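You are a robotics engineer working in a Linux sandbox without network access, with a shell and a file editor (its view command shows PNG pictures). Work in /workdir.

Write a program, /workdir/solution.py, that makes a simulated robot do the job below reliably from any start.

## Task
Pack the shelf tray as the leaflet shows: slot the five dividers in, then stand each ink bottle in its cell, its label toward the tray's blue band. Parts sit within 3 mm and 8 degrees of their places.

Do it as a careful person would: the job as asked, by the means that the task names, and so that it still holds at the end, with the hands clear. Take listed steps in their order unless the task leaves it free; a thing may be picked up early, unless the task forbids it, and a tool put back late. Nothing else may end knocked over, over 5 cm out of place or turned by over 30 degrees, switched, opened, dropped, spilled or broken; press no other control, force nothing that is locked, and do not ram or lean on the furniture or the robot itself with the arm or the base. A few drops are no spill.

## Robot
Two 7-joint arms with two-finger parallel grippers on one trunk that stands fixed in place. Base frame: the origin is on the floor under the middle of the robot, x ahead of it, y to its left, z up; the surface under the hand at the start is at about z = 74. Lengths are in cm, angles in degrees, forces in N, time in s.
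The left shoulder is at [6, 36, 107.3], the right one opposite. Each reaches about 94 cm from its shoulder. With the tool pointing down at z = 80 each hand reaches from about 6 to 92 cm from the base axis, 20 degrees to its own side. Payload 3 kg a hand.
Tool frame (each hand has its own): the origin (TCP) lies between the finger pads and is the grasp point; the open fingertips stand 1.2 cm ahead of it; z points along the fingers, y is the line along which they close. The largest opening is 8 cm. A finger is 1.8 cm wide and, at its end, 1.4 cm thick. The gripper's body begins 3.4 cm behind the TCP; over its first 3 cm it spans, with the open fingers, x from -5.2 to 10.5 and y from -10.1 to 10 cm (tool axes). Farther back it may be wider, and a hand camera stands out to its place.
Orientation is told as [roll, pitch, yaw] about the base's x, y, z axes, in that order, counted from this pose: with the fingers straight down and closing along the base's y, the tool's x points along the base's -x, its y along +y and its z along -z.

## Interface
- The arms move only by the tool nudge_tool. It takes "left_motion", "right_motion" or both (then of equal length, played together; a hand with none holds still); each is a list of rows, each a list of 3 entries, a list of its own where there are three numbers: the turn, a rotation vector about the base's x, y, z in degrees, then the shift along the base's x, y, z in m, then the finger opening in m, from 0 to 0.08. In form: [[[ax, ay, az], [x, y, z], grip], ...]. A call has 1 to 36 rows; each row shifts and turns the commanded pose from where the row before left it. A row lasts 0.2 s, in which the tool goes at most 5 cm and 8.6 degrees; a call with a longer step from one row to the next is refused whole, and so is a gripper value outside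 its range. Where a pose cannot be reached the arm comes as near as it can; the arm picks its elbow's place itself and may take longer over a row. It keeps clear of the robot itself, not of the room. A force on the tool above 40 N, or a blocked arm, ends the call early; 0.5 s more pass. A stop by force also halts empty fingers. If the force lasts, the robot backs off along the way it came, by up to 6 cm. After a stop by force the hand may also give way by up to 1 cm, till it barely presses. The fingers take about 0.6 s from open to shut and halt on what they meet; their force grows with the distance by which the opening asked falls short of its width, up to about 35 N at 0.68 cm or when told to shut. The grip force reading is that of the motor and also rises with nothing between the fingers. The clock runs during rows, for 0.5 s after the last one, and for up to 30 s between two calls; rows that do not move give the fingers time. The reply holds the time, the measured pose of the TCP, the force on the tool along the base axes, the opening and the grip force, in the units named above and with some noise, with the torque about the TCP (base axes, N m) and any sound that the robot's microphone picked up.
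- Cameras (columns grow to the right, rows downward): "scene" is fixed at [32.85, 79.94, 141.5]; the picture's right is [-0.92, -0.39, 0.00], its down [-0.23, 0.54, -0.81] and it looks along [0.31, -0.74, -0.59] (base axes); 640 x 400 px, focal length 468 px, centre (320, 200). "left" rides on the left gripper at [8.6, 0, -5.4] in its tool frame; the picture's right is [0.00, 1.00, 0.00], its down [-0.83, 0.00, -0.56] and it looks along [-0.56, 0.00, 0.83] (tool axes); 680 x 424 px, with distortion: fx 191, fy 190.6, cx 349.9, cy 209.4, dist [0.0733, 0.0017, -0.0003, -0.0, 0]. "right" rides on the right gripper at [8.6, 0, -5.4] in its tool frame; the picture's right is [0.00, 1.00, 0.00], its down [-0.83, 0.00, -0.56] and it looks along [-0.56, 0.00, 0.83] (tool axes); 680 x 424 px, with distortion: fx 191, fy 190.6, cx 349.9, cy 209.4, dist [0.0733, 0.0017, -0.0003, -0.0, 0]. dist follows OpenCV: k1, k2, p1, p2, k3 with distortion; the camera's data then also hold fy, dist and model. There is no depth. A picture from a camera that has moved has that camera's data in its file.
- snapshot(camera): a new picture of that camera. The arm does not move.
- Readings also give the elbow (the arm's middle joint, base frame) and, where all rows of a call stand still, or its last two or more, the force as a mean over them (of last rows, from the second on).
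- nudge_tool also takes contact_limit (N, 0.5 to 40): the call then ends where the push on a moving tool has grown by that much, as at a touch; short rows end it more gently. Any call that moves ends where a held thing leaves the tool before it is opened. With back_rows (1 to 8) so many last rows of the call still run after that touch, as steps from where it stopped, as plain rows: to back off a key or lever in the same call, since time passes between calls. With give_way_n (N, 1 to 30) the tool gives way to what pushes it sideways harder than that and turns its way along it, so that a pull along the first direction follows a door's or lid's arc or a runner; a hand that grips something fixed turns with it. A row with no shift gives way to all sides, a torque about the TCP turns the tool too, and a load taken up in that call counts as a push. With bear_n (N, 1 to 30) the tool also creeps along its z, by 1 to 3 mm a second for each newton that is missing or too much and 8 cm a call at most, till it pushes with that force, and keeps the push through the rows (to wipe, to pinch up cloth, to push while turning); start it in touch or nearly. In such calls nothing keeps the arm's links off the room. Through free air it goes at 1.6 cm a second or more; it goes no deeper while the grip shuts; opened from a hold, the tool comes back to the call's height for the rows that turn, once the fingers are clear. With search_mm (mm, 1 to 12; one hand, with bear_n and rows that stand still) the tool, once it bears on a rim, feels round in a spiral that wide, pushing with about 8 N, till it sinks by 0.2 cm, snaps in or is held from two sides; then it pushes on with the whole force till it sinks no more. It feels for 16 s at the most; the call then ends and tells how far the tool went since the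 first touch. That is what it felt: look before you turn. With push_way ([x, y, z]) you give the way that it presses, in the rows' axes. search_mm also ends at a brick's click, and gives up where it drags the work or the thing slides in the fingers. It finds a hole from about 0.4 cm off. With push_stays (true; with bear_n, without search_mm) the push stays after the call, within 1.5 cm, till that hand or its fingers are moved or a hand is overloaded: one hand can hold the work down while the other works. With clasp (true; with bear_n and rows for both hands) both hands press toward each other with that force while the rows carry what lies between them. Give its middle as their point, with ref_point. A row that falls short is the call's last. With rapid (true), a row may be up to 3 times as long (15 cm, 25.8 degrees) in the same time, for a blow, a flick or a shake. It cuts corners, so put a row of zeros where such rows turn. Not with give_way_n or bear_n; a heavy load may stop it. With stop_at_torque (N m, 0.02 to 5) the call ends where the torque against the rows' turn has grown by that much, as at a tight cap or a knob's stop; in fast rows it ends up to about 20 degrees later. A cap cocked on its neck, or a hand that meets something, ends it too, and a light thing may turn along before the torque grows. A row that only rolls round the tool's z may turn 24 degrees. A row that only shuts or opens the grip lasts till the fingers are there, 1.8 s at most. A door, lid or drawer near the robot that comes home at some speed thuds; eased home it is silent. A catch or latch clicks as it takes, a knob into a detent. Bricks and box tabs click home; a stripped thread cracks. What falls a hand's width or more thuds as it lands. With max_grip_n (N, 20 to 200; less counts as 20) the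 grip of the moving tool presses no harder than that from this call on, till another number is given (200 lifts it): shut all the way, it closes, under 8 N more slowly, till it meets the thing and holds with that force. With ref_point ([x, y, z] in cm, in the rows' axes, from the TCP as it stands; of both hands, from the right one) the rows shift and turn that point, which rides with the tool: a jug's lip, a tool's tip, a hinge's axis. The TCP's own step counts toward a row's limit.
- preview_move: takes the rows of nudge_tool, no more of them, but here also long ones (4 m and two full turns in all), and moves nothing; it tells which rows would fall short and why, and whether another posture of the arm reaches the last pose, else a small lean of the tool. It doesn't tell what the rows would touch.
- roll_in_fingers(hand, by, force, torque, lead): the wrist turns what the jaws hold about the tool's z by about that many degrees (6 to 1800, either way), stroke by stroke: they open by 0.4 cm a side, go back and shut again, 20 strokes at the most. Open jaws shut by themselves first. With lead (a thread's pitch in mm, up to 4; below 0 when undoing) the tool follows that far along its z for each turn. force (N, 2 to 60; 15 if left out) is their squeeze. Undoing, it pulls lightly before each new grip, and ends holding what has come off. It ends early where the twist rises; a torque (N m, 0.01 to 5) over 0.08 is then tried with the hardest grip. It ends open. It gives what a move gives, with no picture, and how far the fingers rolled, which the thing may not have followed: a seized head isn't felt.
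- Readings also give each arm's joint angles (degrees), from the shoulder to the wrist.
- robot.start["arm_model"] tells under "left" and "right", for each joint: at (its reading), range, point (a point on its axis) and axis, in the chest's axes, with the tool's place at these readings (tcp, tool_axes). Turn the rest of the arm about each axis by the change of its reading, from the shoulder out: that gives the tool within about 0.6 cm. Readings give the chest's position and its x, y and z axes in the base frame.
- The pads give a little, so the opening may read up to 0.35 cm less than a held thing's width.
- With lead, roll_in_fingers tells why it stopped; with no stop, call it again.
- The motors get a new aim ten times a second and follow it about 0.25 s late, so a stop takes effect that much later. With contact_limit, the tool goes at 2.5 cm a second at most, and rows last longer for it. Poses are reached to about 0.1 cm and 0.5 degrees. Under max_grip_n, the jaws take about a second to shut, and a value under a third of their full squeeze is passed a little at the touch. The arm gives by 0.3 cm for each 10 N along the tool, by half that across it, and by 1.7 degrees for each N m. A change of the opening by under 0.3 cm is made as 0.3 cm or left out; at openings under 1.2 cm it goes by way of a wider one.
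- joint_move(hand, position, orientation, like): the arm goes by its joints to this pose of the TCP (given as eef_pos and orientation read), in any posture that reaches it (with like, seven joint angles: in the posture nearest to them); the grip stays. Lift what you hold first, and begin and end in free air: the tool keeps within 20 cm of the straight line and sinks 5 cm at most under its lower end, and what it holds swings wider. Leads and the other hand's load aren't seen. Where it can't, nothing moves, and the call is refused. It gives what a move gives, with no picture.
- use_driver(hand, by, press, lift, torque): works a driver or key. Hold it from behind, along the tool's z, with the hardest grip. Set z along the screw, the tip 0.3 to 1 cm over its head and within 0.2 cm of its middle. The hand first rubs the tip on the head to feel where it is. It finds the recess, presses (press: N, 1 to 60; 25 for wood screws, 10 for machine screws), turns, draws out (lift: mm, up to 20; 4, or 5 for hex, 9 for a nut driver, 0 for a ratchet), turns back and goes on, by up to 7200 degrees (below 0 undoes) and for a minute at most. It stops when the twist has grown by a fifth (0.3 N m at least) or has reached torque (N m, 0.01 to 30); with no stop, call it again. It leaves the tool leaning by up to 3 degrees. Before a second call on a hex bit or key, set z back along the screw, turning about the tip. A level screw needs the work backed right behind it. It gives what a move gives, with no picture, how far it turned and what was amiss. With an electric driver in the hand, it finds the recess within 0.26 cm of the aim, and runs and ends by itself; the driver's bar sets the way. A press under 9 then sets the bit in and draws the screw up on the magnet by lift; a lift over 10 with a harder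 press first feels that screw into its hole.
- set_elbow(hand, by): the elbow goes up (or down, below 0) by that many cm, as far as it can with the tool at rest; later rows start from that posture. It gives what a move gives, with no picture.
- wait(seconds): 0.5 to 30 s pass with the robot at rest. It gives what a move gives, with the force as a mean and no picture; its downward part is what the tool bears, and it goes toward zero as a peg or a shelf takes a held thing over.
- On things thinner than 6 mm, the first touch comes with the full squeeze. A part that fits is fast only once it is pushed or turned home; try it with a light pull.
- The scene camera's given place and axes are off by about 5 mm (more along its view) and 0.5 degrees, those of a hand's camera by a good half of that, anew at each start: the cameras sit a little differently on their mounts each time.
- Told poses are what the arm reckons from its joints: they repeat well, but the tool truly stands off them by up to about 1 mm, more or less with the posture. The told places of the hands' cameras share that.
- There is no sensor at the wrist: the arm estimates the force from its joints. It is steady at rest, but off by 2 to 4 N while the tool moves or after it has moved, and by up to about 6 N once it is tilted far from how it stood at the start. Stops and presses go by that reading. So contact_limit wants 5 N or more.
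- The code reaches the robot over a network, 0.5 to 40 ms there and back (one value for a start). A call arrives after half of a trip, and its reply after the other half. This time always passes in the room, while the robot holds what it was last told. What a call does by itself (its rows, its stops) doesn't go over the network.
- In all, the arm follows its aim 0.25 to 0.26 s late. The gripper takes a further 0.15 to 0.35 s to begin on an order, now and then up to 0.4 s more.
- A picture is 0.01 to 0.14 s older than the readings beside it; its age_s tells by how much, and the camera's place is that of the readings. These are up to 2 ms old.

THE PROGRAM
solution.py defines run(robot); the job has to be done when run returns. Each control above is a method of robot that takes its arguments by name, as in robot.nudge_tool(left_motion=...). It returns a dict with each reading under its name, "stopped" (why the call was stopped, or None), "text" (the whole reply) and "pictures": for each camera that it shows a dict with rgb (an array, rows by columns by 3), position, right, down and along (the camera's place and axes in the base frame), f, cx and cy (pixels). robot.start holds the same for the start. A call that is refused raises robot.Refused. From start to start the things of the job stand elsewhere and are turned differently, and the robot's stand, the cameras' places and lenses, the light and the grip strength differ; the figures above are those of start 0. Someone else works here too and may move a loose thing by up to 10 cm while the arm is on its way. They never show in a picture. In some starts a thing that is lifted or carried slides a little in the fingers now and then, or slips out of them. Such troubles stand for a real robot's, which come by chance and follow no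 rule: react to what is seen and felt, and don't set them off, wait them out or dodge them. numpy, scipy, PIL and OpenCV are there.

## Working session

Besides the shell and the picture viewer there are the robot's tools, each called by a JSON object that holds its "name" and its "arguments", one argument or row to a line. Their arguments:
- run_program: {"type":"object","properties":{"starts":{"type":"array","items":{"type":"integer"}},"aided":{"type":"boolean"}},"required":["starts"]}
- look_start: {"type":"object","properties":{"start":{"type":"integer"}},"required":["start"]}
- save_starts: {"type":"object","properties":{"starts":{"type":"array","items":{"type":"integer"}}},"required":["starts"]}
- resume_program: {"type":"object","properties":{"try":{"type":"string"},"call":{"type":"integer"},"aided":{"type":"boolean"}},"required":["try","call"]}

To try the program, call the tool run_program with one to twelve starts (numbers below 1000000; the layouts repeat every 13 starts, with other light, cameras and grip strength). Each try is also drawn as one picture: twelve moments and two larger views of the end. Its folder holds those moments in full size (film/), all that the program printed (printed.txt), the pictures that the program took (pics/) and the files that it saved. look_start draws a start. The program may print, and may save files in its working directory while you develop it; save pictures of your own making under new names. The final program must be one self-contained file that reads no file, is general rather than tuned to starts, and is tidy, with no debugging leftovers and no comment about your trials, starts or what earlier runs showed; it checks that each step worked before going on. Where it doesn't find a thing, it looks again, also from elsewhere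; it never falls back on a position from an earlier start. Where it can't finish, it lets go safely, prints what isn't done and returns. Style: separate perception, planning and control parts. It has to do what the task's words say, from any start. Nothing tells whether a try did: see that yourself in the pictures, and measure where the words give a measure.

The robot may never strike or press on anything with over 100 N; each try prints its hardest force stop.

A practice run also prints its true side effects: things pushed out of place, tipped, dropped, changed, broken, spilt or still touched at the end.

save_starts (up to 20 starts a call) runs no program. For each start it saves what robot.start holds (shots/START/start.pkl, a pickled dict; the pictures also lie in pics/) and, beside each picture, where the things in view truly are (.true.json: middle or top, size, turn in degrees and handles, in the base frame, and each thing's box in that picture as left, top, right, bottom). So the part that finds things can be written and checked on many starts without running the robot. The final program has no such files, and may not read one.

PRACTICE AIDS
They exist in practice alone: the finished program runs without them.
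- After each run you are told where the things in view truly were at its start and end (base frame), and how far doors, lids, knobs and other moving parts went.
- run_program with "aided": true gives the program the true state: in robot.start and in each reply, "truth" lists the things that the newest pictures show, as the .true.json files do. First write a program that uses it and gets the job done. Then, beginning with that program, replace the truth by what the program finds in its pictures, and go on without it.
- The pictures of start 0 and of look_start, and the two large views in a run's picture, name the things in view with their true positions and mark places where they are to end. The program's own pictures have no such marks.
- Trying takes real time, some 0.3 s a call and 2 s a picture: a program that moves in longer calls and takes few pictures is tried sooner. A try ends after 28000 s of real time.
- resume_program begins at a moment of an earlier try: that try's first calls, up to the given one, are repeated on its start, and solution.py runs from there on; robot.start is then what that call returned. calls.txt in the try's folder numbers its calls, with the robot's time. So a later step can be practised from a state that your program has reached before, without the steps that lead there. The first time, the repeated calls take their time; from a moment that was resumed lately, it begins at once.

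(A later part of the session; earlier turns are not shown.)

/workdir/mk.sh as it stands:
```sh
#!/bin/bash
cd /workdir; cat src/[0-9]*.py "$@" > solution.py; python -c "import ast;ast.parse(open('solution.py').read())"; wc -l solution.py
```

```bash
cd /workdir && cat src/5_world.py
```

```text
# ======================================================================================
# Perception: what the pictures add up to
# ======================================================================================

@dataclass(eq=False)
class Part:
    """A divider (of kind "long" or "short") or a bottle (its kind is its colour)."""
    kind: str
    pose: np.ndarray
    place: np.ndarray = None        # its pose in the tray's frame, once it is packed
    held: bool = False
    missing: bool = False           # it is not where it was last seen
    seen_from: float = 99.0         # how near the camera was that gave its pose
    faces: np.ndarray = field(default_factory=lambda: np.zeros(4))      # evidence of a bottle's label
    eyes: list = field(default_factory=list)        # from where its label has been looked for
    tried: list = field(default_factory=list)       # the tool poses in which a hand has gone for it
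    failures: int = 0               # how often picking it up or finding it has failed

    @property
    def name(self):
        return f"{self.kind} {'bottle' if self.is_bottle else 'divider'}"

    @property
    def is_bottle(self):
        return self.kind in COLOURS

    @property
    def middle(self):
        return apply(self.pose, [0, 0, (BOTTLE_HEIGHT if self.is_bottle else DIVIDER_HEIGHT) / 2])

    @property
    def is_loose(self):
        return self.place is None and not self.held

    @property
    def is_upright(self):
        return self.pose[2, 2] > 0.995

    @property
    def is_labelled(self):
        """Whether it is known which face of a bottle bears the label."""
        return self.faces[0] - self.faces[1:].max() > 0.3

    def blocks(self, pose=None):
        pose = self.pose if pose is None else pose
        return bottle_blocks(pose) if self.is_bottle else divider_blocks(pose, self.kind)

    def surface(self, pose):
        return np.vstack([block.surface(1.0) for block in self.blocks(pose)])

    def put(self, pose):
        """Notes that it is somewhere new, turned in some unknown way."""
        self.pose, self.place, self.missing, self.seen_from = pose, None, False, 99.0
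        self.faces, self.eyes = np.zeros(4), []


def tray_blocks(pose, solid=False):
    (x, y), z = TRAY_HALF, TRAY_HEIGHT / 2
    if solid:
        return [Block(pose @ frame(z=z), (x, y, z))]
    return [Block(pose @ frame(z=TRAY_FLOOR / 2), (x, y, TRAY_FLOOR / 2))] + [
        block for side in (-1, 1) for block in (Block(pose @ frame(0, side * (y - CARD / 2), z), (x, CARD / 2, z)),
                                                Block(pose @ frame(side * (x - CARD / 2), 0, z), (CARD / 2, y, z)))]


def rack_blocks(pose):
    board = Block(pose @ frame(*RACK_MIDDLE, RACK_THICKNESS / 2), (*RACK_HALF, RACK_THICKNESS / 2))
    rail = (RAIL_HEIGHT - RACK_THICKNESS) / 2
    return [board] + [Block(pose @ slot @ frame(0, side * 0.7, rail), (4.1 if k else 9.6, 0.5, rail))
                      for k, slot in enumerate(RACK_SLOTS) for side in (-1, 1)]


class Relief:
    """For each spot of the table, how high a point has to be to pass over everything with a margin."""
    STEP = 0.5
    X, Y = np.arange(10, 120, STEP), np.arange(-85, 85, STEP)

    def __init__(self, blocks, floor, aside, above):
        top = np.full((len(self.X), len(self.Y)), TABLE_Z + floor - above, np.float32)
        for block in blocks:
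            thick = Block(block.pose, np.maximum(block.half, self.STEP / 2))
            extent = np.abs(block.pose[:2, :3]) @ thick.half
            rows, columns = (np.abs(axis - middle) <= half for axis, middle, half in zip((self.X, self.Y), block.pose[:2, 3], extent))
            spots = grid(self.X[rows], self.Y[columns], [TABLE_Z])
            height = TABLE_Z + 100 * (1 - thick.entry(spots + [0, 0, 100], spots))
            top[np.ix_(rows, columns)] = np.maximum(top[np.ix_(rows, columns)], height.reshape(rows.sum(), columns.sum()))
        size = 2 * round(aside / self.STEP) + 1
        self.top = cv2.dilate(top, cv2.getStructuringElement(cv2.MORPH_ELLIPSE, (size, size))) + above

    def at(self, x, y):
        return self.top[tuple(np.clip(np.rint((value - axis[0]) / self.STEP).astype(int), 0, len(axis) - 1)
                              for value, axis in ((x, self.X), (y, self.Y)))]


class World:
    """The things on the table, kept up to date from every picture."""

    def __init__(self):
        self.tray = None
        self.tray_missing = False
        self.rack = None
        self.fixed = []
        self.parts = []

    def of_kind(self, kind):
        return [part for part in self.parts if part.kind == kind]

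    def at_hand(self, kind):
        """The parts of a kind that wait to be packed, each in a known place and upright."""
        return [part for part in self.of_kind(kind) if part.is_loose and not part.missing and part.is_upright]

    def packed_at(self, place):
        return next((part for part in self.parts if part.place is not None
                     and np.linalg.norm(part.place[:2, 3] - place[:2, 3]) < 0.5), None)

    def blocks(self, *but, solid_tray=False):
        blocks = list(self.fixed)
        if self.tray is not None:
            blocks += tray_blocks(self.tray, solid_tray)
        if self.rack is not None:
            blocks += rack_blocks(self.rack)
        return blocks + [block for part in self.parts if part not in but for block in part.blocks()]

    def screens(self, *but):
        """What may hide things from a camera."""
        blocks = [] if self.tray is None else tray_blocks(self.tray)
        return blocks + [block for part in self.parts if part not in but and not part.missing for block in part.blocks()]

    def on_open_table(self, pose):
        """Whether a bottle in this pose stands on the table, beside the tray and the rack."""
        bases = tray_blocks(self.tray, True) + ([] if self.rack is None else rack_blocks(self.rack)[:1])
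        return pose[2, 2] > 0.995 and pose[2, 3] < TABLE_Z + 0.3 and all(base.distance(pose[:3, 3]) > 1.5 for base in bases)

    def is_ready(self, part):
        """Whether a loose part stands on the open table or in the rack, and so is known well enough to be packed."""
        if part.is_bottle:
            return self.on_open_table(part.pose)
        return part.is_upright and np.isclose(part.pose[2, 3] - TABLE_Z, (0, RACK_THICKNESS), atol=0.01).any()

    def racked(self):
        """The dividers that were last seen in the rack, by the numbers of their slots."""
        return {k: part for k, slot in enumerate(RACK_SLOTS) for part in self.parts
                if part.is_loose and not part.is_bottle and gap(part.pose, self.rack @ slot)[0] < 0.8}

    def move_tray(self, pose):
        self.tray, self.tray_missing = pose, False
        for part in self.parts:
            if part.place is not None:
                part.pose = pose @ part.place

    def tray_strips(self):
        return np.vstack([rim_strips()] + [moved_strips(part.place, top_strips(part.kind == "long"))
                                           for part in self.parts if part.place is not None and not part.is_bottle])

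    def track_tray(self, view):
        """Refits the tray; tells whether the picture shows it well."""
        fit = fit_strips([view], self.tray, self.tray_strips(), self.screens(), (0.7, 0.3), (0.3, 0.3, 1.0))
        shown = fit.count >= 4 and fit.share >= 0.5
        near = tray_blocks(self.tray, True)[0].distance(view.eye) < 22
        if shown and (near or gap(fit.pose, self.tray)[0] > 0.5):
            self.move_tray(fit.pose)
        elif near and fit.count >= 6 and fit.share < 0.3:
            self.tray_missing = True
        return shown

    def track_rack(self, views):
        """Follows the rack, with the dividers in it, if some pictures show it."""
        middle = rack_guesses(table_map(views, RACK_THICKNESS, brownness))[0]
        guesses = [self.rack, turned_like(middle, self.rack) @ inverse(frame(*RACK_MIDDLE))]
        fit = max((fit_board(views, guess, self.screens()) for guess in guesses), key=lambda fit: fit.share * fit.count)
        if fit.share > 0.55 and fit.count >= 50:
            for part in self.racked().values():
                part.pose = fit.pose @ inverse(self.rack) @ part.pose
            self.rack = fit.pose

    def track_bottles(self, view):
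        """Refits the standing bottles that the picture shows, and notes those that have gone or come."""
        shown, strangers = [], []
        for colour, x, y in cap_tops(view):
            guess = frame(x, y, TABLE_Z)
            near = [part for part in self.of_kind(colour) if np.linalg.norm(part.pose[:2, 3] - (x, y)) < 3.2]
            screens = self.screens(*near)
            if any(not part.is_loose for part in near) or bottle_filling(view, colour, guess, screens)[1] < 0.5:
                continue
            fit = fit_standing([view], colour, guess, screens)
            if fit.share < 0.5 or bottle_filling(view, colour, fit.pose, screens)[1] < 0.7 or not self.on_open_table(fit.pose):
                continue
            if near:
                self._refit(near[0], fit.pose, view)
                shown.append(near[0])
            else:
                strangers.append((colour, fit.pose))
        for part in self.parts:
            if part.is_bottle and part.is_loose and part not in shown:
                sight, filling = bottle_filling(view, part.kind, part.pose, self.screens(part))
                part.missing |= sight > 0.5 and filling < 0.35 and np.linalg.norm(part.pose[:3, 3] - view.eye) < 50
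        for colour, pose in strangers:
            part = self._claim(colour, pose, shown)
            if part:
                self._refit(part, pose, view)
                shown.append(part)
        for part in shown:
            self.weigh_label(part, view)
        return shown

    def _claim(self, colour, pose, shown):
        """The bottle that has turned up at a new place."""
        if len(self.of_kind(colour)) < len(ROWS_Y):
            self.parts.append(Part(colour, pose))
            return self.parts[-1]
        free = [part for part in self.of_kind(colour) if part.is_loose and part not in shown]
        part = min(free, key=lambda part: gap(part.pose, pose)[0] - 30 * part.missing, default=None)
        if part:
            part.put(pose)
        return part

    @staticmethod
    def _refit(part, pose, view):
        pose = turned_like(pose, part.pose, 90)
        shift, angle = gap(part.pose, pose)
        distance = np.linalg.norm(pose[:3, 3] - view.eye)
        if shift > 1.0 or angle > 20 or part.missing:
            part.put(pose)
        if distance < 1.2 * part.seen_from or distance < 25:
            part.pose, part.seen_from = pose, distance
        part.missing = False

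    def clues(self, part, views):
        """What pictures tell of a missing part."""
        family = [other for other in self.parts if not other.missing
                  and (other.kind == part.kind if part.is_bottle else not other.is_bottle)]
        alike = [block for other in family for block in other.blocks()]
        rims = [Block(wall.pose @ frame(z=TRAY_HEIGHT / 2 - 0.1), (*wall.half[:2], 0.1)) for wall in tray_blocks(self.tray)[1:]]
        rack, band = rack_blocks(self.rack), Block(self.tray @ frame(0, -TRAY_HALF[1], 1.15), (TRAY_HALF[0], 0.05, 0.7))
        lookalikes = self.fixed + alike + rack + [band] * (part.kind == "blue")
        return [Clues(view, part.kind, self.screens(part) + rack, lookalikes, alike + rims) for view in views]

    def heights(self, part, aside=0):
        """A function of x and y: how high the things reach on which a missing part may lie."""
        return Relief(self.screens(part) + rack_blocks(self.rack), 0, aside, 0).at

    def leads(self, part, clues, count):
        """The likeliest places of a missing part."""
        return list(stray_places(clues, self.heights(part, aside=2), count))

    def find_bottle(self, part, clues):
        """Fits a missing bottle in any pose to pictures from several sides; tells whether it was found."""
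        views, screens = [clue.view for clue in clues], self.screens(part)
        for middle in self.leads(part, clues, 2):
            fits = [fit_bottle(views, part.kind, pose, (0.4, 0.4, 0.4, 8, 8, 8), screens, False, (0.6, 0.4, 0.2))
                    for pose, _ in stray_bottles(clues, middle, screens + rack_blocks(self.rack))[:4]]
            fit = max(fits, key=lambda fit: fit.share)
            if fit.share > 0.45 and fit.count >= 25:
                part.put(settled(fit.pose))
                return True
        return False

    def find_divider(self, part, clues, spot):
        """Fits a missing divider in any pose to pictures from several sides of a spot; tells whether it was found.

        After failures a poorer fit will do, as a card that lies on the rack hardly stands out from it."""
        taken = [k for k, other in self.racked().items() if not other.missing]
        slots = [self.rack @ slot for k, slot in enumerate(RACK_SLOTS) if k not in taken and (k == 0) == (part.kind == "long")]
        places = [place for kind, place in DIVIDER_PLACES if kind == part.kind and not self.packed_at(place)]
        hints = [part.pose, *slots, *(self.tray @ place for place in places)]
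        search, heights = DividerSearch(clues, part.kind), self.heights(part)
        pose, merit = max((search.anywhere(middle, hints, heights) for middle in [*self.leads(part, clues, 2), spot]),
                          key=lambda found: found[1])
        if merit < 2.05 - 0.3 * min(part.failures, 2) or not in_work_area(apply(pose, search.CENTRE)):
            return False
        part.put(pose)
        on_table = frame(*apply(pose, search.CENTRE)[:2], TABLE_Z, yaw_of(pose))
        for seat in [*slots, on_table]:
            seated = search.seated(pose, seat)
            if seated is not None:
                part.pose = search.upright(seated, freedom=float(seat is on_table))
        for place in places:
            seated = search.seated(pose, self.tray @ place)
            if seated is not None and gap(seated, self.tray @ place)[0] < 0.5:
                part.place, part.pose = place, self.tray @ place
        return True

    def refit(self, part, view):
        """Fits a part that should be near its known pose to a close picture; tells whether it is there."""
        screens, pose = self.screens(part), part.pose
        if part.is_bottle:
            spread = (0.5, 0.5, 10) if part.is_upright else (0.3, 0.3, 0.3, 3, 3, 3)
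            fit = fit_bottle([view], part.kind, pose, spread, screens, part.is_labelled, (0.6, 0.3, 0.2))
            pose, there = fit.pose, fit.share > 0.4 and bottle_filling(view, part.kind, fit.pose, screens)[1] > 0.55
        elif self.is_ready(part):
            fit = fit_strips([view], pose, top_strips(part.kind == "long"), screens, (0.6, 0.25), (0.01, 0.3, 1.0))
            pose, there = fit.pose, fit.share > 0.5
        else:
            face = apply(pose, grid(np.linspace(-0.7, 0.7, 12) * divider_half(part.kind), (0,), (0.9, 1.8, 2.7)))
            there = (brownness(view.colours(face)) < 0.3)[view.sees(face, screens)].sum() < len(face) / 2
        if there:
            part.pose, part.missing = pose, False
        return there

    def sits(self, part, view):
        """A picture's vote on whether a packed part is in its place: 2 for, -1 against, 0 if it doesn't tell."""
        screens = self.screens(part)
        if part.is_bottle:
            if view.eye[2] - part.pose[2, 3] - BOTTLE_HEIGHT < 0.4 * np.linalg.norm(view.eye - part.pose[:3, 3]):
                return 0
            fit = fit_outline([view], part.kind, lambda *_: disc_outline(), lambda x: part.pose @ frame(*x), (0.3, 0.3),
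                              screens, (0.4, 0.2))
            return 0 if fit.count < 9 else 2 if fit.share > 0.45 and gap(fit.pose, part.pose)[0] < 0.4 else -1
        strips = top_strips(part.kind == "long")
        fit = fit_strips([view], part.pose, strips, screens, (0.4,), (0.01, 0.3, 2.0))
        stray = np.linalg.norm(apply(fit.pose, strips[:, 0]) - apply(part.pose, strips[:, 0]), axis=1).max()
        return 0 if fit.count < 2 else 2 if fit.share > 0.5 and stray < 0.25 else -1

    def weigh_label(self, part, view):
        """Adds what a picture tells of a bottle's label, and turns the bottle's frame to the likeliest face."""
        part.faces = np.clip(part.faces + label_evidence(view, part.kind, part.pose, self.screens(part)), -1, 1)
        if not part.held:
            face = part.faces.argmax()
            part.pose, part.faces = part.pose @ frame(yaw=90 * face), np.roll(part.faces, -face)
```

```bash
cd /workdir && cat src/7_control.py src/8_job.py
```

```text
# ======================================================================================
# Control
# ======================================================================================

class Setback(Exception):
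    """A step did not work; the job looks again and plans anew."""


class Slipped(Setback):
    """What the hand held has left it."""


class Stopped(Setback):
    """The arm met a force that it didn't expect."""


class FellShort(Setback):
    """The arm could not follow a path from the posture that it was in."""


class NoPath(Setback):
    """No path was found, and nothing has moved."""


class Arm:
    """One arm with its gripper and camera. It keeps the commanded pose, on which each row builds."""

    def __init__(self, robot, hand):
        self.robot, self.hand, self.mount = robot, hand, Mount()
        self.part = self.hold = None
        self._read(robot.start)
        self.aim, self.grip = self.pose, self.opening

    def _read(self, reply):
        rotation = Rotation.from_euler("xyz", reply[f"{self.hand}_orientation"], degrees=True).as_matrix()
        self.pose = rigid(reply[f"{self.hand}_eef_pos"], rotation @ TOOL_DOWN)
        self.opening, self.joints = reply[f"{self.hand}_opening"], reply[f"{self.hand}_joint angles"]
        if self.part:
            self.part.pose = self.pose @ self.hold.pose

    def _rows(self, poses):
        rows = []
        for pose in poses:
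            rows.append([turn_of(pose @ inverse(self.aim)).tolist(), ((pose - self.aim)[:3, 3] / 100).tolist(),
                         float(np.clip(self.grip, 0, 8) / 100)])
            self.aim = pose
        return rows

    def follow(self, poses, touch=None):
        """Goes through the poses, one a row. With touch (N) it stops at a contact, and tells whether it did."""
        options = {"contact_limit": touch} if touch else {}
        for first in range(0, len(poses), 36):
            before = self.aim
            try:
                reply = self.robot.nudge_tool(**{f"{self.hand}_motion": self._rows(poses[first:first + 36])}, **options)
            except self.robot.Refused as refusal:
                self.aim = before
                raise Setback(f"a move was refused: {refusal}") from refusal
            self._read(reply)
            shift, angle = gap(self.aim, self.pose)
            stopped = reply["stopped"]
            self.aim = self.pose if stopped or shift > 0.25 or angle > 1 else between(self.aim, self.pose, 0.25)
            if self.part and self.grip == 0 and ("left the tool" in (stopped or "") or self.opening < 0.1):
                raise Slipped(f"the {self.part.name} slipped out of the fingers")
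            if stopped and touch:
                return True
            if stopped:
                raise Stopped(f"the {self.hand} arm was {stopped}")
            if shift > 1.0 or angle > 5:
                raise FellShort(f"the {self.hand} arm fell short")
        return False

    def glide(self, *legs, step=3.0, touch=None):
        """Goes along each leg, a pose or a list of poses, and comes to rest at the end of each."""
        poses, last = [], self.aim
        for leg in legs:
            path = [last, *np.reshape(leg, (-1, 4, 4))]
            if any(max(gap(last, pose)) > 0.02 for pose in path):
                poses += paced(path, step) + [path[-1]]
            last = path[-1]
        return self.follow(poses, touch)

    def feel_down(self, depth, press):
        """Sinks slowly, by depth at most; after a touch it goes press further. Tells whether it touched."""
        touched = self.glide(raised(self.aim, -depth), step=0.2, touch=6)
        if touched:
            self.follow([raised(self.aim, -press)])
        return touched

    def set_fingers(self, opening):
        """Opens or shuts the fingers. Their first touch on a thin thing can stop them, so they get a second go."""
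        self.grip = opening
        try:
            self.follow([self.aim])
        except Stopped:
            self.follow([self.aim])

    def raise_elbow(self):
        """Brings the elbow back up if it has wandered to one side, as it does over many moves."""
        if abs(self.joints[2]) > 25:
            try:
                self._read(self.robot.set_elbow(hand=self.hand, by=20))
            except self.robot.Refused as refusal:
                print(f"The {self.hand} elbow stays where it is: {refusal}")

    def swing_to(self, pose):
        """Goes to a pose by the joints, into the natural posture."""
        angles = Rotation.from_matrix(pose[:3, :3] @ TOOL_DOWN).as_euler("xyz", degrees=True)
        try:
            self._read(self.robot.joint_move(hand=self.hand, position=pose[:3, 3].tolist(), orientation=angles.tolist(),
                                             like=[float(angle) for angle in natural_posture(self.hand, pose)]))
        except self.robot.Refused as refusal:
            raise Setback(f"the {self.hand} arm found no way: {refusal}") from refusal
        self.aim = self.pose

    def picture(self):
        return View(self.robot.snapshot(camera=self.hand)["pictures"][self.hand], self.mount, self.opening)


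# ======================================================================================
# The job: moving about and looking
# ======================================================================================

PARKED = {hand: tool_frame([60, 55 * SIDE[hand], 101], 0) for hand in HANDS}
HOME = {hand: tool_frame([60, 22 * SIDE[hand], 106], 0) for hand in HANDS}
SURVEY = {"left": [tool_frame([47, 16, 98], -15, -10), tool_frame([75, 8, 98], -45), tool_frame([70, 36, 97], 0)],
          "right": [tool_frame([45, -28, 98], 0, -10), tool_frame([70, -46, 98], 40), tool_frame([75, -20, 98], -10),
                    tool_frame([58, 2, 98], -40)]}


class GiveUp(Exception):
    """There is no way to do a step."""


class Scout:
    """Moves the empty hands about, one at a time, and finds out where things are."""

    def __init__(self, robot):
        self.robot = robot
        self.arms = {hand: Arm(robot, hand) for hand in HANDS}
        self.arm = self.arms["left"]
        self.world = World()

    def other(self, arm):
        return self.arms["right" if arm.hand == "left" else "left"]

    def obstacles(self, arm, *but):
        """Everything that an arm has to keep clear of, the other hand included."""
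        other = Block(frame(*self.other(arm).pose[:2, 3], TABLE_Z + 30), (12, 12, 30), 6)
        return self.world.blocks(*but, solid_tray=True) + [other]

    def hand_costs(self):
        return {hand: 0.6 * (hand != self.arm.hand) for hand in HANDS}

    def use(self, hand):
        """Makes a hand the working one, after parking the other."""
        arm = self.arms[hand]
        if gap(self.other(arm).pose, PARKED[self.other(arm).hand])[0] > 2:
            self.fly(self.other(arm), PARKED[self.other(arm).hand])
        self.arm = arm
        return arm

    def fly(self, arm, pose, floor=BOTTLE_HEIGHT + 2):
        """Takes an empty hand to a pose, above the bottles all the way; by way of a fresh posture if need be."""
        relief = Relief(self.obstacles(arm), floor, 2.5, 2.0)
        for afresh in (False, True) if abs(arm.joints[2]) < 80 else (True,):
            if afresh:
                with contextlib.suppress(FellShort):
                    arm.glide(raised(arm.aim, max(0.0, HOME[arm.hand][2, 3] - arm.aim[2, 3])))
                arm.swing_to(HOME[arm.hand])
            found = route(arm.hand, arm.aim, pose, hand_points(arm.grip), relief, 0.35, 0.0)
            if found:
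                with contextlib.suppress(FellShort):
                    arm.glide(*legs(arm.aim, found[0], pose), step=4.7)
                    arm.raise_elbow()
                    return
        raise Setback(f"there is no way for the {arm.hand} hand")

    def look(self):
        """A picture from the working hand, with the world brought up to date from it."""
        view = self.arm.picture()
        self.world.track_tray(view)
        self.world.track_bottles(view)
        return view

    def go_to_see(self, target, distances, merit, floor=BOTTLE_HEIGHT + 2, least=-np.inf):
        """Takes a camera to where it looks at a point and merit(eye) is high; tells whether there is such a place."""
        options = []
        for hand, arm in self.arms.items():
            for pose in viewpoints(hand, target, distances, self.world.blocks(), floor):
                travel = np.dot(gap(arm.pose, pose), (0.002, 0.0004)) + 0.15 * (arm is not self.arm)
                gain = merit(apply(pose, CAMERA_MOUNT[:3, 3]))
                if gain > least:
                    options.append((gain - travel - 0.05 * effort(hand, pose), hand, pose))
        if options:
            _, hand, pose = max(options, key=lambda option: option[0])
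            self.fly(self.use(hand), pose, floor)
        return bool(options)

    def views_round(self, target, count, distances=(20, 26), floor=BOTTLE_HEIGHT + 2):
        """Pictures of a point from as different sides as there are, one after another."""
        ways = []

        def merit(eye):
            way = (eye - target) / np.linalg.norm(eye - target)
            return min([np.linalg.norm(way - other) for other in ways], default=1.0) - 2 * abs(way[2] - 0.85)

        for _ in range(count):
            if not self.go_to_see(target, distances, merit, floor):
                return
            view = self.look()
            ways.append((view.eye - target) / np.linalg.norm(view.eye - target))
            yield view

    def sweep(self):
        """Pictures of the whole table."""
        views = []
        for hand in sorted(HANDS, key=lambda hand: hand != self.arm.hand):
            for pose in SURVEY[hand]:
                self.fly(self.use(hand), pose, floor=20)
                views.append(self.arm.picture())
        return views

    def tray_views(self, hand, tray):
        """Three close pictures of the tray, with the hand turned between them."""
        way = np.append(tray[:2, 3] - SHOULDER[hand][:2], 0)
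        views = []
        for yaw in (-85, 0, 85):
            pose = tool_frame(tray[:3, 3] + [0, 0, 14.5], np.degrees(np.arctan2(way[1], way[0])) + yaw)
            while strain(hand, pose)[0] > FULL_REACH - 1 or clearance(apply(pose, hand_points(8)), self.world.fixed) < 3:
                pose[:3, 3] -= way / np.linalg.norm(way)
            self.fly(self.use(hand), pose)
            views.append(self.arm.picture())
        return views

    def survey(self):
        """Finds the tray, sets the cameras right by it, and finds everything else."""
        world = self.world
        views = [View(self.robot.start["pictures"][hand], arm.mount, arm.opening) for hand, arm in self.arms.items()]
        self.fly(self.arms["right"], PARKED["right"], floor=20)
        for _ in range(4):
            views += self.sweep()
            if self.find_tray(views):
                break
            views = []
        else:
            raise GiveUp("the tray was not found")
        world.fixed = leaflet_blocks(views, world.tray)
        self.find_rack(views)
        for view in views:
            world.track_bottles(view)
        for part in world.parts:
            part.faces = np.zeros(4)
            for view in views if part.is_bottle else ():
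                if bottle_filling(view, part.kind, part.pose, world.screens(part))[1] > 0.6:
                    world.weigh_label(part, view)
        self.find_band(views)

    def find_tray(self, views):
        """Finds the tray but for a half turn, and each camera's mount. Adds its pictures to the views."""
        guesses = tray_guesses(views)
        for guess in guesses:
            self.world.fixed = leaflet_blocks(views, guess)
            tray = self.calibrate_at(self.arm.hand, guess, views)
            if tray is not None:
                tray = self.calibrate_at(self.other(self.arm).hand, tray, views)
                if tray is not None:
                    self.world.move_tray(tray)
                return tray is not None
        return False

    def calibrate_at(self, hand, guess, views):
        """Sets a hand's camera right by the tray, and returns the tray's pose; None if it isn't near the guess."""
        close = self.tray_views(hand, guess)
        fit = calibrate(close, fit_tray(close, [guess, *tray_guesses(close)]).pose, rim_strips())
        if fit.share < 0.4 or not all(fit_strips([view], fit.pose, rim_strips(), (), (0.3,)).share > 0.3 for view in close):
            self.arm.mount.error = np.eye(4)
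            return None
        views += close
        return fit.pose

    def find_rack(self, views):
        world = self.world
        brown = table_map(views, RACK_THICKNESS, brownness)
        for guess in rack_guesses(brown):
            close = []
            for view in self.views_round(guess[:3, 3] + [0, 0, 4], 3, (17, 20)):
                close.append(view)
                fit = fit_rack(close, guess)
                if fit.share > 0.65 and fit.count >= 16:
                    world.rack = fit.pose
                    world.fixed += carton_blocks(brown, fit.pose)
                    world.parts += [Part("short" if k else "long", fit.pose @ slot) for k, slot in enumerate(RACK_SLOTS)]
                    return
        raise GiveUp("the dividers were not found")

    def find_band(self, views):
        """Turns the tray's frame so that the blue band is on its -y wall."""
        world = self.world
        screens = [block for part in world.parts for block in part.blocks()]
        likely = -1 if sum(band_evidence(view, world.tray, screens) for view in views) > 0 else 1
        evidence = 0.0
        for side in (likely, -likely, likely, -likely):
            if abs(evidence) > 0.3:
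                break
            self.go_to_see(world.tray[:3, 3], (22, 27), lambda eye: side * apply(inverse(world.tray), eye)[1] / 20)
            view = self.look()
            if self.refind_tray():
                evidence += band_evidence(view, world.tray, screens)
        if abs(evidence) < 0.15:
            raise GiveUp("the tray's blue band was not found")
        world.move_tray(world.tray @ frame(yaw=180 * (evidence < 0)))

    def refind_tray(self, pictures=None):
        """Looks in one picture after another for the tray, if it has moved; tells whether its place is known."""
        world, views = self.world, []
        if not world.tray_missing:
            return True
        for view in pictures or self.views_round(world.tray[:3, 3], 4, (26, 30), floor=13):
            views.append(view)
            if not world.tray_missing:
                break
            fit = fit_tray(views, [world.tray] + [turned_like(pose, world.tray) for pose in tray_guesses(views)])
            if fit.share > 0.5 and fit.count >= 8:
                world.move_tray(fit.pose)
                break
        return not world.tray_missing

    def look_everywhere(self):
        views = self.sweep()
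        for view in views:
            self.world.track_bottles(view)
        return views

    def read_label(self, part):
        """Looks at a bottle from further sides until it is known where its label is."""
        world = self.world

        def merit(eye):
            gain = 0.0
            for k in np.flatnonzero(part.faces > -0.3):
                face = part.pose @ frame(yaw=90 * k)
                middle = apply(face, [[0, -BOTTLE_HALF, 3.3]])
                slant = -face[:3, 1] @ (eye - middle[0]) / np.linalg.norm(eye - middle)
                gain += ramp(slant, 0.2, 0.55) * all(block.entry(eye, middle)[0] >= 1 for block in world.screens(part))
            return gain * all(np.linalg.norm(eye - other) > 5 for other in part.eyes)

        while not part.is_labelled and len(part.eyes) < 4:
            if not self.go_to_see(apply(part.pose, [0, 0, 4]), (18, 24), merit, least=0.2):
                return
            eye = self.look().eye
            part.eyes.append(eye)
            if part.missing:
                raise Setback(f"the {part.name} is not where it was")

    def search_round(self, part, spot):
        """Looks for a missing part from several sides of a spot. Returns further spots that seem worth a look."""
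        world, views = self.world, []
        for view in self.views_round(spot, 4, (22, 26) if part.is_bottle else (18, 22), floor=13 if part.is_bottle else 11):
            if not part.missing:
                return []
            views.append(view)
        if not views or not self.refind_tray():
            return []
        world.track_rack(views)
        clues = world.clues(part, views)
        found = world.find_bottle(part, clues) if part.is_bottle else world.find_divider(part, clues, spot)
        return [] if found else world.leads(part, clues, 1)

    def locate(self, part):
        """Looks for a missing part round the place where it was last, then all over the table."""
        for spot in self.search_round(part, np.append(part.middle[:2], TABLE_Z + 2.5)):
            self.search_round(part, spot)
        if part.missing:
            for spot in self.world.leads(part, self.world.clues(part, self.look_everywhere()), 3):
                if part.missing:
                    self.search_round(part, spot)
        if part.missing:
            part.failures += 1
            raise Setback(f"the {part.name} was not found")
```

```bash
cd /workdir && cat src/9_pack.py
```

```text
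# ======================================================================================
# The job: picking and placing
# ======================================================================================

HEADROOM = 1.8      # under a carried part: more than it can slide down in the fingers
OVER_RIM = TRAY_HEIGHT - TRAY_FLOOR + HEADROOM
STEPS_PER_PLACE = 8
MOST_FAILURES = 4
MOST_SETBACKS = 30


class Handler(Scout):
    """Picks parts up and puts them down, and checks each of these steps."""

    def hover_over(self, part, move, opening):
        """Takes a hand above a part and looks whether it is still there. Returns the move's start as it is now."""
        arm, expected = self.use(move.hand), part.pose
        arm.grip = opening
        part.failures += 1
        part.tried.append(move.start @ move.grasp)
        self.fly(arm, raised(move.start @ move.grasp, HOVER))
        there = self.world.refit(part, self.look())
        part.missing = not there
        shift, angle = gap(part.pose, expected)
        if not there or shift > 0.8 or angle > 7:
            raise Setback(f"the {part.name} is not where it was")
        part.missing = True
        return part.pose @ inverse(expected) @ move.start

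    def take(self, part, move):
        """Closes the fingers on a part, after a look from above it, and checks that they hold it."""
        start = self.hover_over(part, move, openings(part, move.grasp)[0])
        arm, grasp, edgewise = self.arm, start @ move.grasp, by_edges(part, move.grasp)
        arm.glide([raised(grasp, 5), raised(grasp, 2.4)])
        if edgewise:
            arm.feel_down(3.1, press=0.08)
        else:
            arm.glide(grasp, step=0.5, touch=10)
        if arm.pose[2, 3] > grasp[2, 3] + 0.25:
            raise Setback(f"the hand met something on its way to the {part.name}")
        arm.set_fingers(0)
        if part.is_bottle:
            arm.hold = self.hold_of_bottle(part)
        elif edgewise:
            arm.hold = Hold(inverse(arm.pose) @ start) if 2.6 < arm.opening < DIVIDER_HEIGHT + 0.2 else None
        elif self.world.is_ready(part):
            arm.hold = DividerHold(arm.picture(), part.kind, inverse(move.grasp)) if 0.1 < arm.opening < 2 * CARD else None
        else:
            arm.hold = Hold(inverse(move.grasp)) if 0.1 < arm.opening < 2.0 else None
        if arm.hold is None:
            raise Setback(f"the fingers did not get the {part.name}")
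        arm.part = part
        part.held, part.place, part.missing = True, None, False

    def hold_of_bottle(self, part):
        """How a bottle sits in the fingers that have just shut on its cap; None if it doesn't."""
        view, before = self.arm.picture(), part.pose
        if abs(self.arm.opening - 2 * CAP_RADIUS + 0.1) > 0.3 or not self.world.refit(part, view):
            return None
        part.pose = part.pose @ frame(yaw=0.6 * np.clip(turn_of(inverse(part.pose) @ before)[2], -3, 3))
        return BottleHold(view, part.kind, part.pose, part.is_labelled)

    def carry(self, goal, side=None):
        """Carries the held part to a pose, no higher than need be; by way of a pose beside it if that is lower."""
        arm = self.arm
        points = np.vstack([hand_points(arm.opening), arm.part.surface(arm.hold.pose)])
        blocks = self.obstacles(arm, arm.part)
        relief = Relief(blocks, HEADROOM, 1.5, HEADROOM)
        ways = [[goal]]
        if side is not None:
            sweep = np.array([between(side, goal, share) for share in np.linspace(0, 1, 7)]) @ inverse(arm.hold.pose)
            if reaches(arm.hand, sweep).all() and all(clearance(apply(pose, points), blocks) > 0.3 for pose in sweep):
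                ways.append([side, goal])
        options = []
        for way in ways:
            tools = [pose @ inverse(arm.hold.pose) for pose in way]
            found = route(arm.hand, arm.aim, tools[0], points, relief, 1.2, 0.5)
            if found:
                cost = found[1] + 3 * (found[0][-1, 2, 3] - tools[0][2, 3]) + 8 * (len(way) - 1)
                options.append((cost, legs(arm.aim, found[0], tools[0]) + tools[1:]))
        if not options:
            raise NoPath(f"there is no path for the {arm.part.name}")
        arm.glide(*min(options, key=lambda option: option[0])[1])

    def check_hold(self):
        """Looks whether the held part has slid in the fingers; if it seems so, once more from a little higher."""
        arm = self.arm
        before, view = arm.hold.pose, self.look()
        shown = arm.hold.measure([view])
        shift, angle = gap(before, arm.hold.pose)
        if not shown or shift > 0.15 or angle > 1.5:
            arm.hold.pose = before
            arm.glide(raised(arm.aim, 1.5))
            arm.hold.measure([view, self.look()])

    def line_up(self, goal, height):
        """Brings the held part, as it now sits in the fingers, straight above its goal."""
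        arm = self.arm
        tool = goal @ inverse(arm.hold.pose)
        room = clearance(apply(tool, hand_points(arm.opening)), self.world.blocks(arm.part))
        if not reaches(arm.hand, tool, -0.7) or room < -0.1:
            raise Setback(f"the {arm.part.name} has slid too far in the fingers")
        above = raised(tool, height)
        arm.glide(raised(above, max(0.0, arm.aim[2, 3] - above[2, 3])), above, step=1.5)

    def lower(self, goal):
        """Lowers the held part gently, a little harder once it is well in. Returns how far short it stopped."""
        arm = self.arm
        tool = goal @ inverse(arm.hold.pose)
        if arm.glide(tool, step=0.5, touch=8) and 0.2 < arm.pose[2, 3] - tool[2, 3] < 2.8:
            arm.glide(tool, step=0.5, touch=14)
        return arm.pose[2, 3] - tool[2, 3]

    def let_go(self):
        """Opens the fingers and lifts the hand away; from a packed divider also a little aside, for a look at it."""
        arm = self.arm
        part, hold, arm.part, arm.hold = arm.part, arm.hold, None, None
        if part:
            part.held = False
        arm.set_fingers(openings(part, inverse(hold.pose))[1] if part else max(arm.grip, arm.opening + 1.5))
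        up = raised(arm.aim, HOVER)
        asides = [up @ frame(y=side) for side in (3.5, -3.5) if part and not part.is_bottle and not part.is_loose]
        arm.glide([raised(arm.aim, 5), next((pose for pose in asides if reaches(arm.hand, pose)), up)])

    def pack(self, place):
        """Puts the held part into its place in the tray."""
        world, arm, part = self.world, self.arm, self.arm.part
        over = raised(world.tray @ place, OVER_RIM)
        self.carry(over, over @ frame(y=7.0 * np.sign(place[1, 3])) if part.is_bottle else None)
        for offset in ((0, 0), (0, 0), (0.2, 0.2), (-0.2, -0.2), (0.2, -0.2), (-0.2, 0.2)):
            self.check_hold()
            if world.tray_missing:
                raise Setback("the tray is not where it was")
            goal = world.tray @ place @ frame(*offset)
            self.line_up(goal, OVER_RIM)
            try:
                if self.lower(goal) < (HEADROOM if part.is_bottle else 0.6):
                    break
            except Slipped as slip:
                print(f"Setback: {slip} just over its place.")
                break
            arm.glide(raised(arm.aim, max(0.0, over[2, 3] - part.pose[2, 3])), step=1.5)
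        else:
            raise Setback(f"the {part.name} did not go in")
        part.place, part.pose, part.failures = place, world.tray @ place, 0
        self.let_go()
        if world.sits(part, self.look()) <= 0:
            self.inspect([part])

    def stand(self, goal):
        """Sets the held part down on the table. A divider is to be looked for again after that."""
        arm, part = self.arm, self.arm.part
        self.carry(raised(goal, HEADROOM))
        self.check_hold()
        self.line_up(raised(goal, 1), HEADROOM - 1)
        if not part.is_bottle:
            arm.feel_down(HEADROOM + 1.5, press=0.05)
        elif self.lower(goal) > HEADROOM:
            raise Setback(f"the {part.name} could not be set down")
        part.pose, part.eyes, part.failures = goal, [], 0
        self.let_go()
        part.missing = not (part.is_bottle and self.world.refit(part, self.look()))

    def set_aside(self):
        """Puts what the hand holds on the open table."""
        world, arm, part = self.world, self.arm, self.arm.part
        if world.tray_missing:
            arm.glide(raised(arm.aim, max(0.0, TABLE_Z + BOTTLE_HEIGHT + HEADROOM - part.pose[2, 3])))
            self.refind_tray([arm.picture()])
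        blocks, grasp = world.blocks(part), inverse(arm.hold.pose)
        roll = min(ROLLS, key=lambda roll: (resting(roll) @ grasp)[2, 2])
        points = hand_points(openings(part, grasp)[1])
        for goal in sorted(stands(part, blocks, 8, 6.0, roll), key=lambda goal: np.dot(gap(goal, part.pose), (1, 0.1))):
            if approachable(arm.hand, goal @ grasp) and clearance(apply(raised(goal @ grasp, 1), points), blocks) > 0.5:
                with contextlib.suppress(NoPath):
                    return self.stand(goal)
        raise Setback(f"there is no place to put the {part.name} down")

    def hand_over(self, move):
        """Passes the held divider to the other hand, in the air."""
        giver, taker, part = self.arm, self.arms[move.hand], self.arm.part
        self.carry(move.start)
        tool = part.pose @ move.grasp
        taker.grip = 4.0
        self.fly(taker, way_out(taker.hand, tool)[1])
        try:
            taker.glide(way_out(taker.hand, tool)[0], step=2.0)
            if taker.glide(tool, step=0.5, touch=8):
                raise Setback(f"the hand met something on its way to the {part.name}")
            taker.set_fingers(0)
            if not 0.1 < taker.opening < 1.5:
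                raise Setback(f"the {taker.hand} hand did not get the {part.name}")
            giver.part, giver.hold, taker.part, taker.hold = None, None, part, Hold(inverse(move.grasp))
            self.arm = taker
        finally:
            empty = self.other(self.arm)
            empty.set_fingers(4.8)
            empty.glide(*way_out(empty.hand, empty.aim), step=2.0)
            self.use(self.arm.hand)

    def drag(self, part, move):
        """Presses the shut fingers on a lying divider and drags it over the table."""
        start = self.hover_over(part, move, 0.0)
        arm = self.arm
        arm.glide(raised(start @ move.grasp, 1.0))
        if not arm.feel_down(2.2, press=0.18):
            raise Setback(f"the fingers did not meet the {part.name}")
        arm.glide(move.goal @ inverse(move.start) @ arm.aim, step=0.5, touch=20)
        arm.glide(raised(arm.aim, HOVER))
        part.pose = move.goal

    def inspect(self, parts):
        """Looks from further sides until each of some packed parts has been seen in its place or found amiss."""
        world = self.world
        votes = dict.fromkeys(parts, 0)
        middle = np.mean([part.pose[:3, 3] for part in parts], axis=0) + [0, 0, 4]
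        for view in self.views_round(middle, 3, (20, 24), floor=13):
            for part in parts:
                votes[part] += world.sits(part, view)
            if min(votes.values()) > 0 and not world.tray_missing:
                return
        if world.tray_missing:
            raise Setback("the tray is not where it was")
        for part in parts:
            if votes[part] < 0:
                part.place, part.missing = None, True
                print(f"The {part.name} does not sit in its place.")

    def slide_tray(self, move):
        """Takes the tray by a wall and slides it a little over the table."""
        arm, world = self.use(move.hand), self.world
        arm.grip = 2.0
        self.fly(arm, raised(move.start @ move.grasp, HOVER))
        self.look()
        if world.tray_missing or gap(world.tray, move.start)[0] > 0.8:
            raise Setback("the tray is not where it was")
        arm.glide(raised(world.tray @ move.grasp, 2))
        if arm.glide(world.tray @ move.grasp, step=0.5, touch=10):
            raise Setback("the hand met something on its way to the tray")
        arm.set_fingers(0)
        grasp = inverse(world.tray) @ arm.aim
        arm.glide(raised(move.goal @ grasp, 0.05), step=0.5, touch=15)
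        slid = arm.pose @ inverse(grasp)
        world.move_tray(frame(*slid[:2, 3], TABLE_Z, yaw_of(slid)))
        self.let_go()
        self.look()


class Packer(Handler):
    """Fills the tray's places in the leaflet's order, and gets over setbacks."""

    def __init__(self, robot):
        super().__init__(robot)
        self.setbacks = 0

    def choose(self, kind, place):
        """The part to go into a place, its move, and the pose in the tray that the move ends in, if it does."""
        world = self.world
        places = [place] if kind in COLOURS else [place, place @ frame(yaw=180)]
        goals = [world.tray @ pose for pose in places]
        options = []
        for part in world.at_hand(kind):
            blocks, doubt = world.blocks(part), 2.0 * part.failures
            known = part.is_labelled or not part.is_bottle
            move = best_move(part, [part.pose], goals, blocks, self.hand_costs()) if known else None
            if move:
                options.append((move.cost + doubt, part, move, inverse(world.tray) @ move.goal))
            if move is None or (part.is_bottle and move.cost > 6):
                move = staging_move(part, goals if known else [], blocks, self.hand_costs())
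                if move:
                    options.append((move.cost + doubt + (3 if known else 8), part, move, None))
        return min(options, key=lambda option: option[0])[1:] if options else None

    def move_away(self, bottles):
        """Stands the first of some bottles that can be moved on a free spot; tells whether there was one."""
        for part in bottles:
            move = staging_move(part, [], self.world.blocks(part), self.hand_costs())
            if move:
                self.take(part, move)
                self.stand(move.goal)
                return True
        return False

    def neighbours(self, poses, but):
        """The bottles that stand next to some poses, loose and near ones first."""
        def distance(part):
            return min(gap(part.pose, pose)[0] for pose in poses)

        near = [part for part in self.world.parts if part.is_bottle and part not in but and not part.missing
                and distance(part) < 13]
        return sorted(near, key=lambda part: distance(part) + 6 * (not part.is_loose))

    def make_room(self, kind, place):
        """Moves the tray or a bottle that stands in the way of filling a place."""
        world, parts = self.world, self.world.at_hand(kind)
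        move = None if kind in COLOURS else tray_shift(world, self.hand_costs(), lambda tray: within_reach(tray @ place))
        if move:
            self.slide_tray(move)
        elif not self.move_away(self.neighbours([world.tray @ place] + [part.pose for part in parts], parts)):
            raise GiveUp(f"no {kind} part can be brought to its place")

    def pick_up_divider(self, part):
        """Stands a fallen divider on the table; from one hand to the other if it can't be taken by its top edge."""
        blocks = self.world.blocks(part)
        for roll in ROLLS:
            move = staging_move(part, [], blocks, self.hand_costs(), roll)
            if move:
                square = gap(move.start, part.pose)[1] < 12
                self.take(part, move)
                passing = roll and square and hand_over_move(part, move.hand, inverse(self.arm.hold.pose), blocks)
                if not passing:
                    return self.stand(move.goal)
                self.hand_over(passing)
                return self.set_aside()
        move = drag_move(part, blocks, self.hand_costs())
        if move:
            return self.drag(part, move)
        self.clear_round(part, part.middle)

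    def pick_up_bottle(self, part):
        """Stands a fallen bottle on the table, after making room for the fingers if there is none."""
        world = self.world
        if self.move_away([part]):
            return
        cap = apply(part.pose, [0, 0, BOTTLE_HEIGHT - 0.5])
        move = part.pose[2, 3] < TABLE_Z + 2.6 and tray_shift(
            world, self.hand_costs(), lambda tray: tray_blocks(tray, True)[0].distance(cap) > 4.5)
        if move:
            part.failures += 1
            return self.slide_tray(move)
        self.clear_round(part, cap)

    def clear_round(self, part, spot):
        """Moves a bottle away from the spot at which a fallen part is to be taken; else leaves that part for later."""
        part.failures += 1
        if not self.move_away(self.neighbours([frame(*spot)], [part])):
            part.failures = MOST_FAILURES
            raise Setback(f"the fingers can't get at the {part.name}")

    def advance(self, kind, place):
        """Takes one step toward filling a place."""
        world = self.world
        if not self.refind_tray():
            raise Setback("the tray was not found again")
        for part in world.parts:
            if part.is_loose and part.failures < MOST_FAILURES:
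                if part.missing:
                    self.locate(part)
                if part.is_loose and not world.is_ready(part):
                    return self.pick_up_bottle(part) if part.is_bottle else self.pick_up_divider(part)
        if world.packed_at(place):
            return None
        if not world.at_hand(kind):
            self.look_everywhere()
            if not world.at_hand(kind):
                raise GiveUp(f"no {kind} part is in sight")
        for part in world.at_hand(kind):
            if part.is_bottle:
                self.read_label(part)
        choice = self.choose(kind, place)
        if choice is None:
            return self.make_room(kind, place)
        part, move, ending = choice
        self.take(part, move)
        return self.stand(move.goal) if ending is None else self.pack(ending)

    def empty_hand(self, slipped):
        """Leaves the working hand empty and clear of the things on the table."""
        arm = self.arm
        for _ in range(3):
            if arm.part and not slipped:
                try:
                    self.set_aside()
                except Setback as setback:
                    print(f"Setback: {setback}.")
                    slipped = isinstance(setback, Slipped)
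        if arm.part:
            if not slipped:
                with contextlib.suppress(Setback):
                    arm.glide(raised(arm.aim, TABLE_Z - arm.part.pose[2, 3]), step=0.5, touch=8)
            arm.part.put(frame(*arm.part.middle[:2], TABLE_Z, yaw_of(arm.part.pose)))
            arm.part.missing = True
        if arm.part or arm.pose[2, 3] < TABLE_Z + BOTTLE_HEIGHT + 3:
            self.let_go()

    def attempt(self, step, *arguments):
        """Runs a step. After a setback it frees the hand, lets things come to rest and looks again."""
        try:
            step(*arguments)
        except Setback as setback:
            print(f"Setback: {setback}.")
            self.setbacks += 1
            with contextlib.suppress(Setback):
                self.empty_hand(isinstance(setback, Slipped))
            self.robot.wait(seconds=1.5)
            self.look()

    def fill(self, kind, place):
        try:
            for _ in range(STEPS_PER_PLACE):
                if not self.world.packed_at(place) and self.setbacks < MOST_SETBACKS:
                    self.attempt(self.advance, kind, place)
        except GiveUp as reason:
            print(f"Going on without one place: {reason}.")

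    def fill_all(self, places):
        """Fills places, looks the result over and mends what is amiss; tells whether all are filled."""
        for _ in range(3):
            for part in self.world.parts:
                part.failures = 0
            for kind, place in places:
                self.fill(kind, place)
            parts = [part for part in (self.world.packed_at(place) for _, place in places) if part]
            if parts:
                self.attempt(self.inspect, parts)
            if all(self.world.packed_at(place) for _, place in places):
                return True
        return False

    def work(self):
        self.survey()
        for places in (DIVIDER_PLACES[:1], DIVIDER_PLACES, BOTTLE_PLACES):
            if not self.fill_all(places):
                return

    def finish(self):
        for hand in sorted(HANDS, key=lambda hand: hand != self.arm.hand):
            with contextlib.suppress(Setback):
                self.fly(self.arms[hand], HOME[hand], floor=13)
        left = [f"the {kind} {'bottle' if kind in COLOURS else 'divider'} at {place[:2, 3].tolist()} in the tray"
                for kind, place in DIVIDER_PLACES + BOTTLE_PLACES if not self.world.packed_at(place)]
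        print("Not done: " + "; ".join(left) if left else "The tray is packed.")


def run(robot):
    packer = Packer(robot)
    try:
        packer.work()
    except (GiveUp, Setback) as reason:
        print(f"Stopping: {reason}.")
    packer.finish()
```

```bash
cd /workdir && ./mk.sh dev/tail.py && cat dev/sc.py
```

```text
2691 solution.py
"""sc.py RUNPREFIX [div]: messages and a short verdict"""
import sys,glob,os,re,pickle; sys.path.insert(0,'/workdir/dev')
from score import *
for d in sorted(glob.glob(f'/workdir/runs/{sys.argv[1]}*')):
    print('==',os.path.basename(d),end=' ')
    L=[e for e in pickle.load(open(d+'/log.pkl','rb')) if e['truth']] if os.path.exists(d+'/log.pkl') else []
    if L:
        keep=lambda t: len(sys.argv)<3 or 'bottle' not in t['name']
        e=max(L[-8:],key=lambda e:(sum('holder' not in t['name'] and keep(t) for t in e['truth']),e['n']))
        print(score([t for t in e['truth'] if keep(t)])[:300],'calls',L[-1]['n'],end='')
    print(); n=0
    for l in open(d+'/printed.txt'):
        m=re.match(r' *(\d+) +[\d.]+ ',l)
        if m: n=m.group(1)
        elif l.strip(): print('    ',n,l.rstrip()[:110])
```

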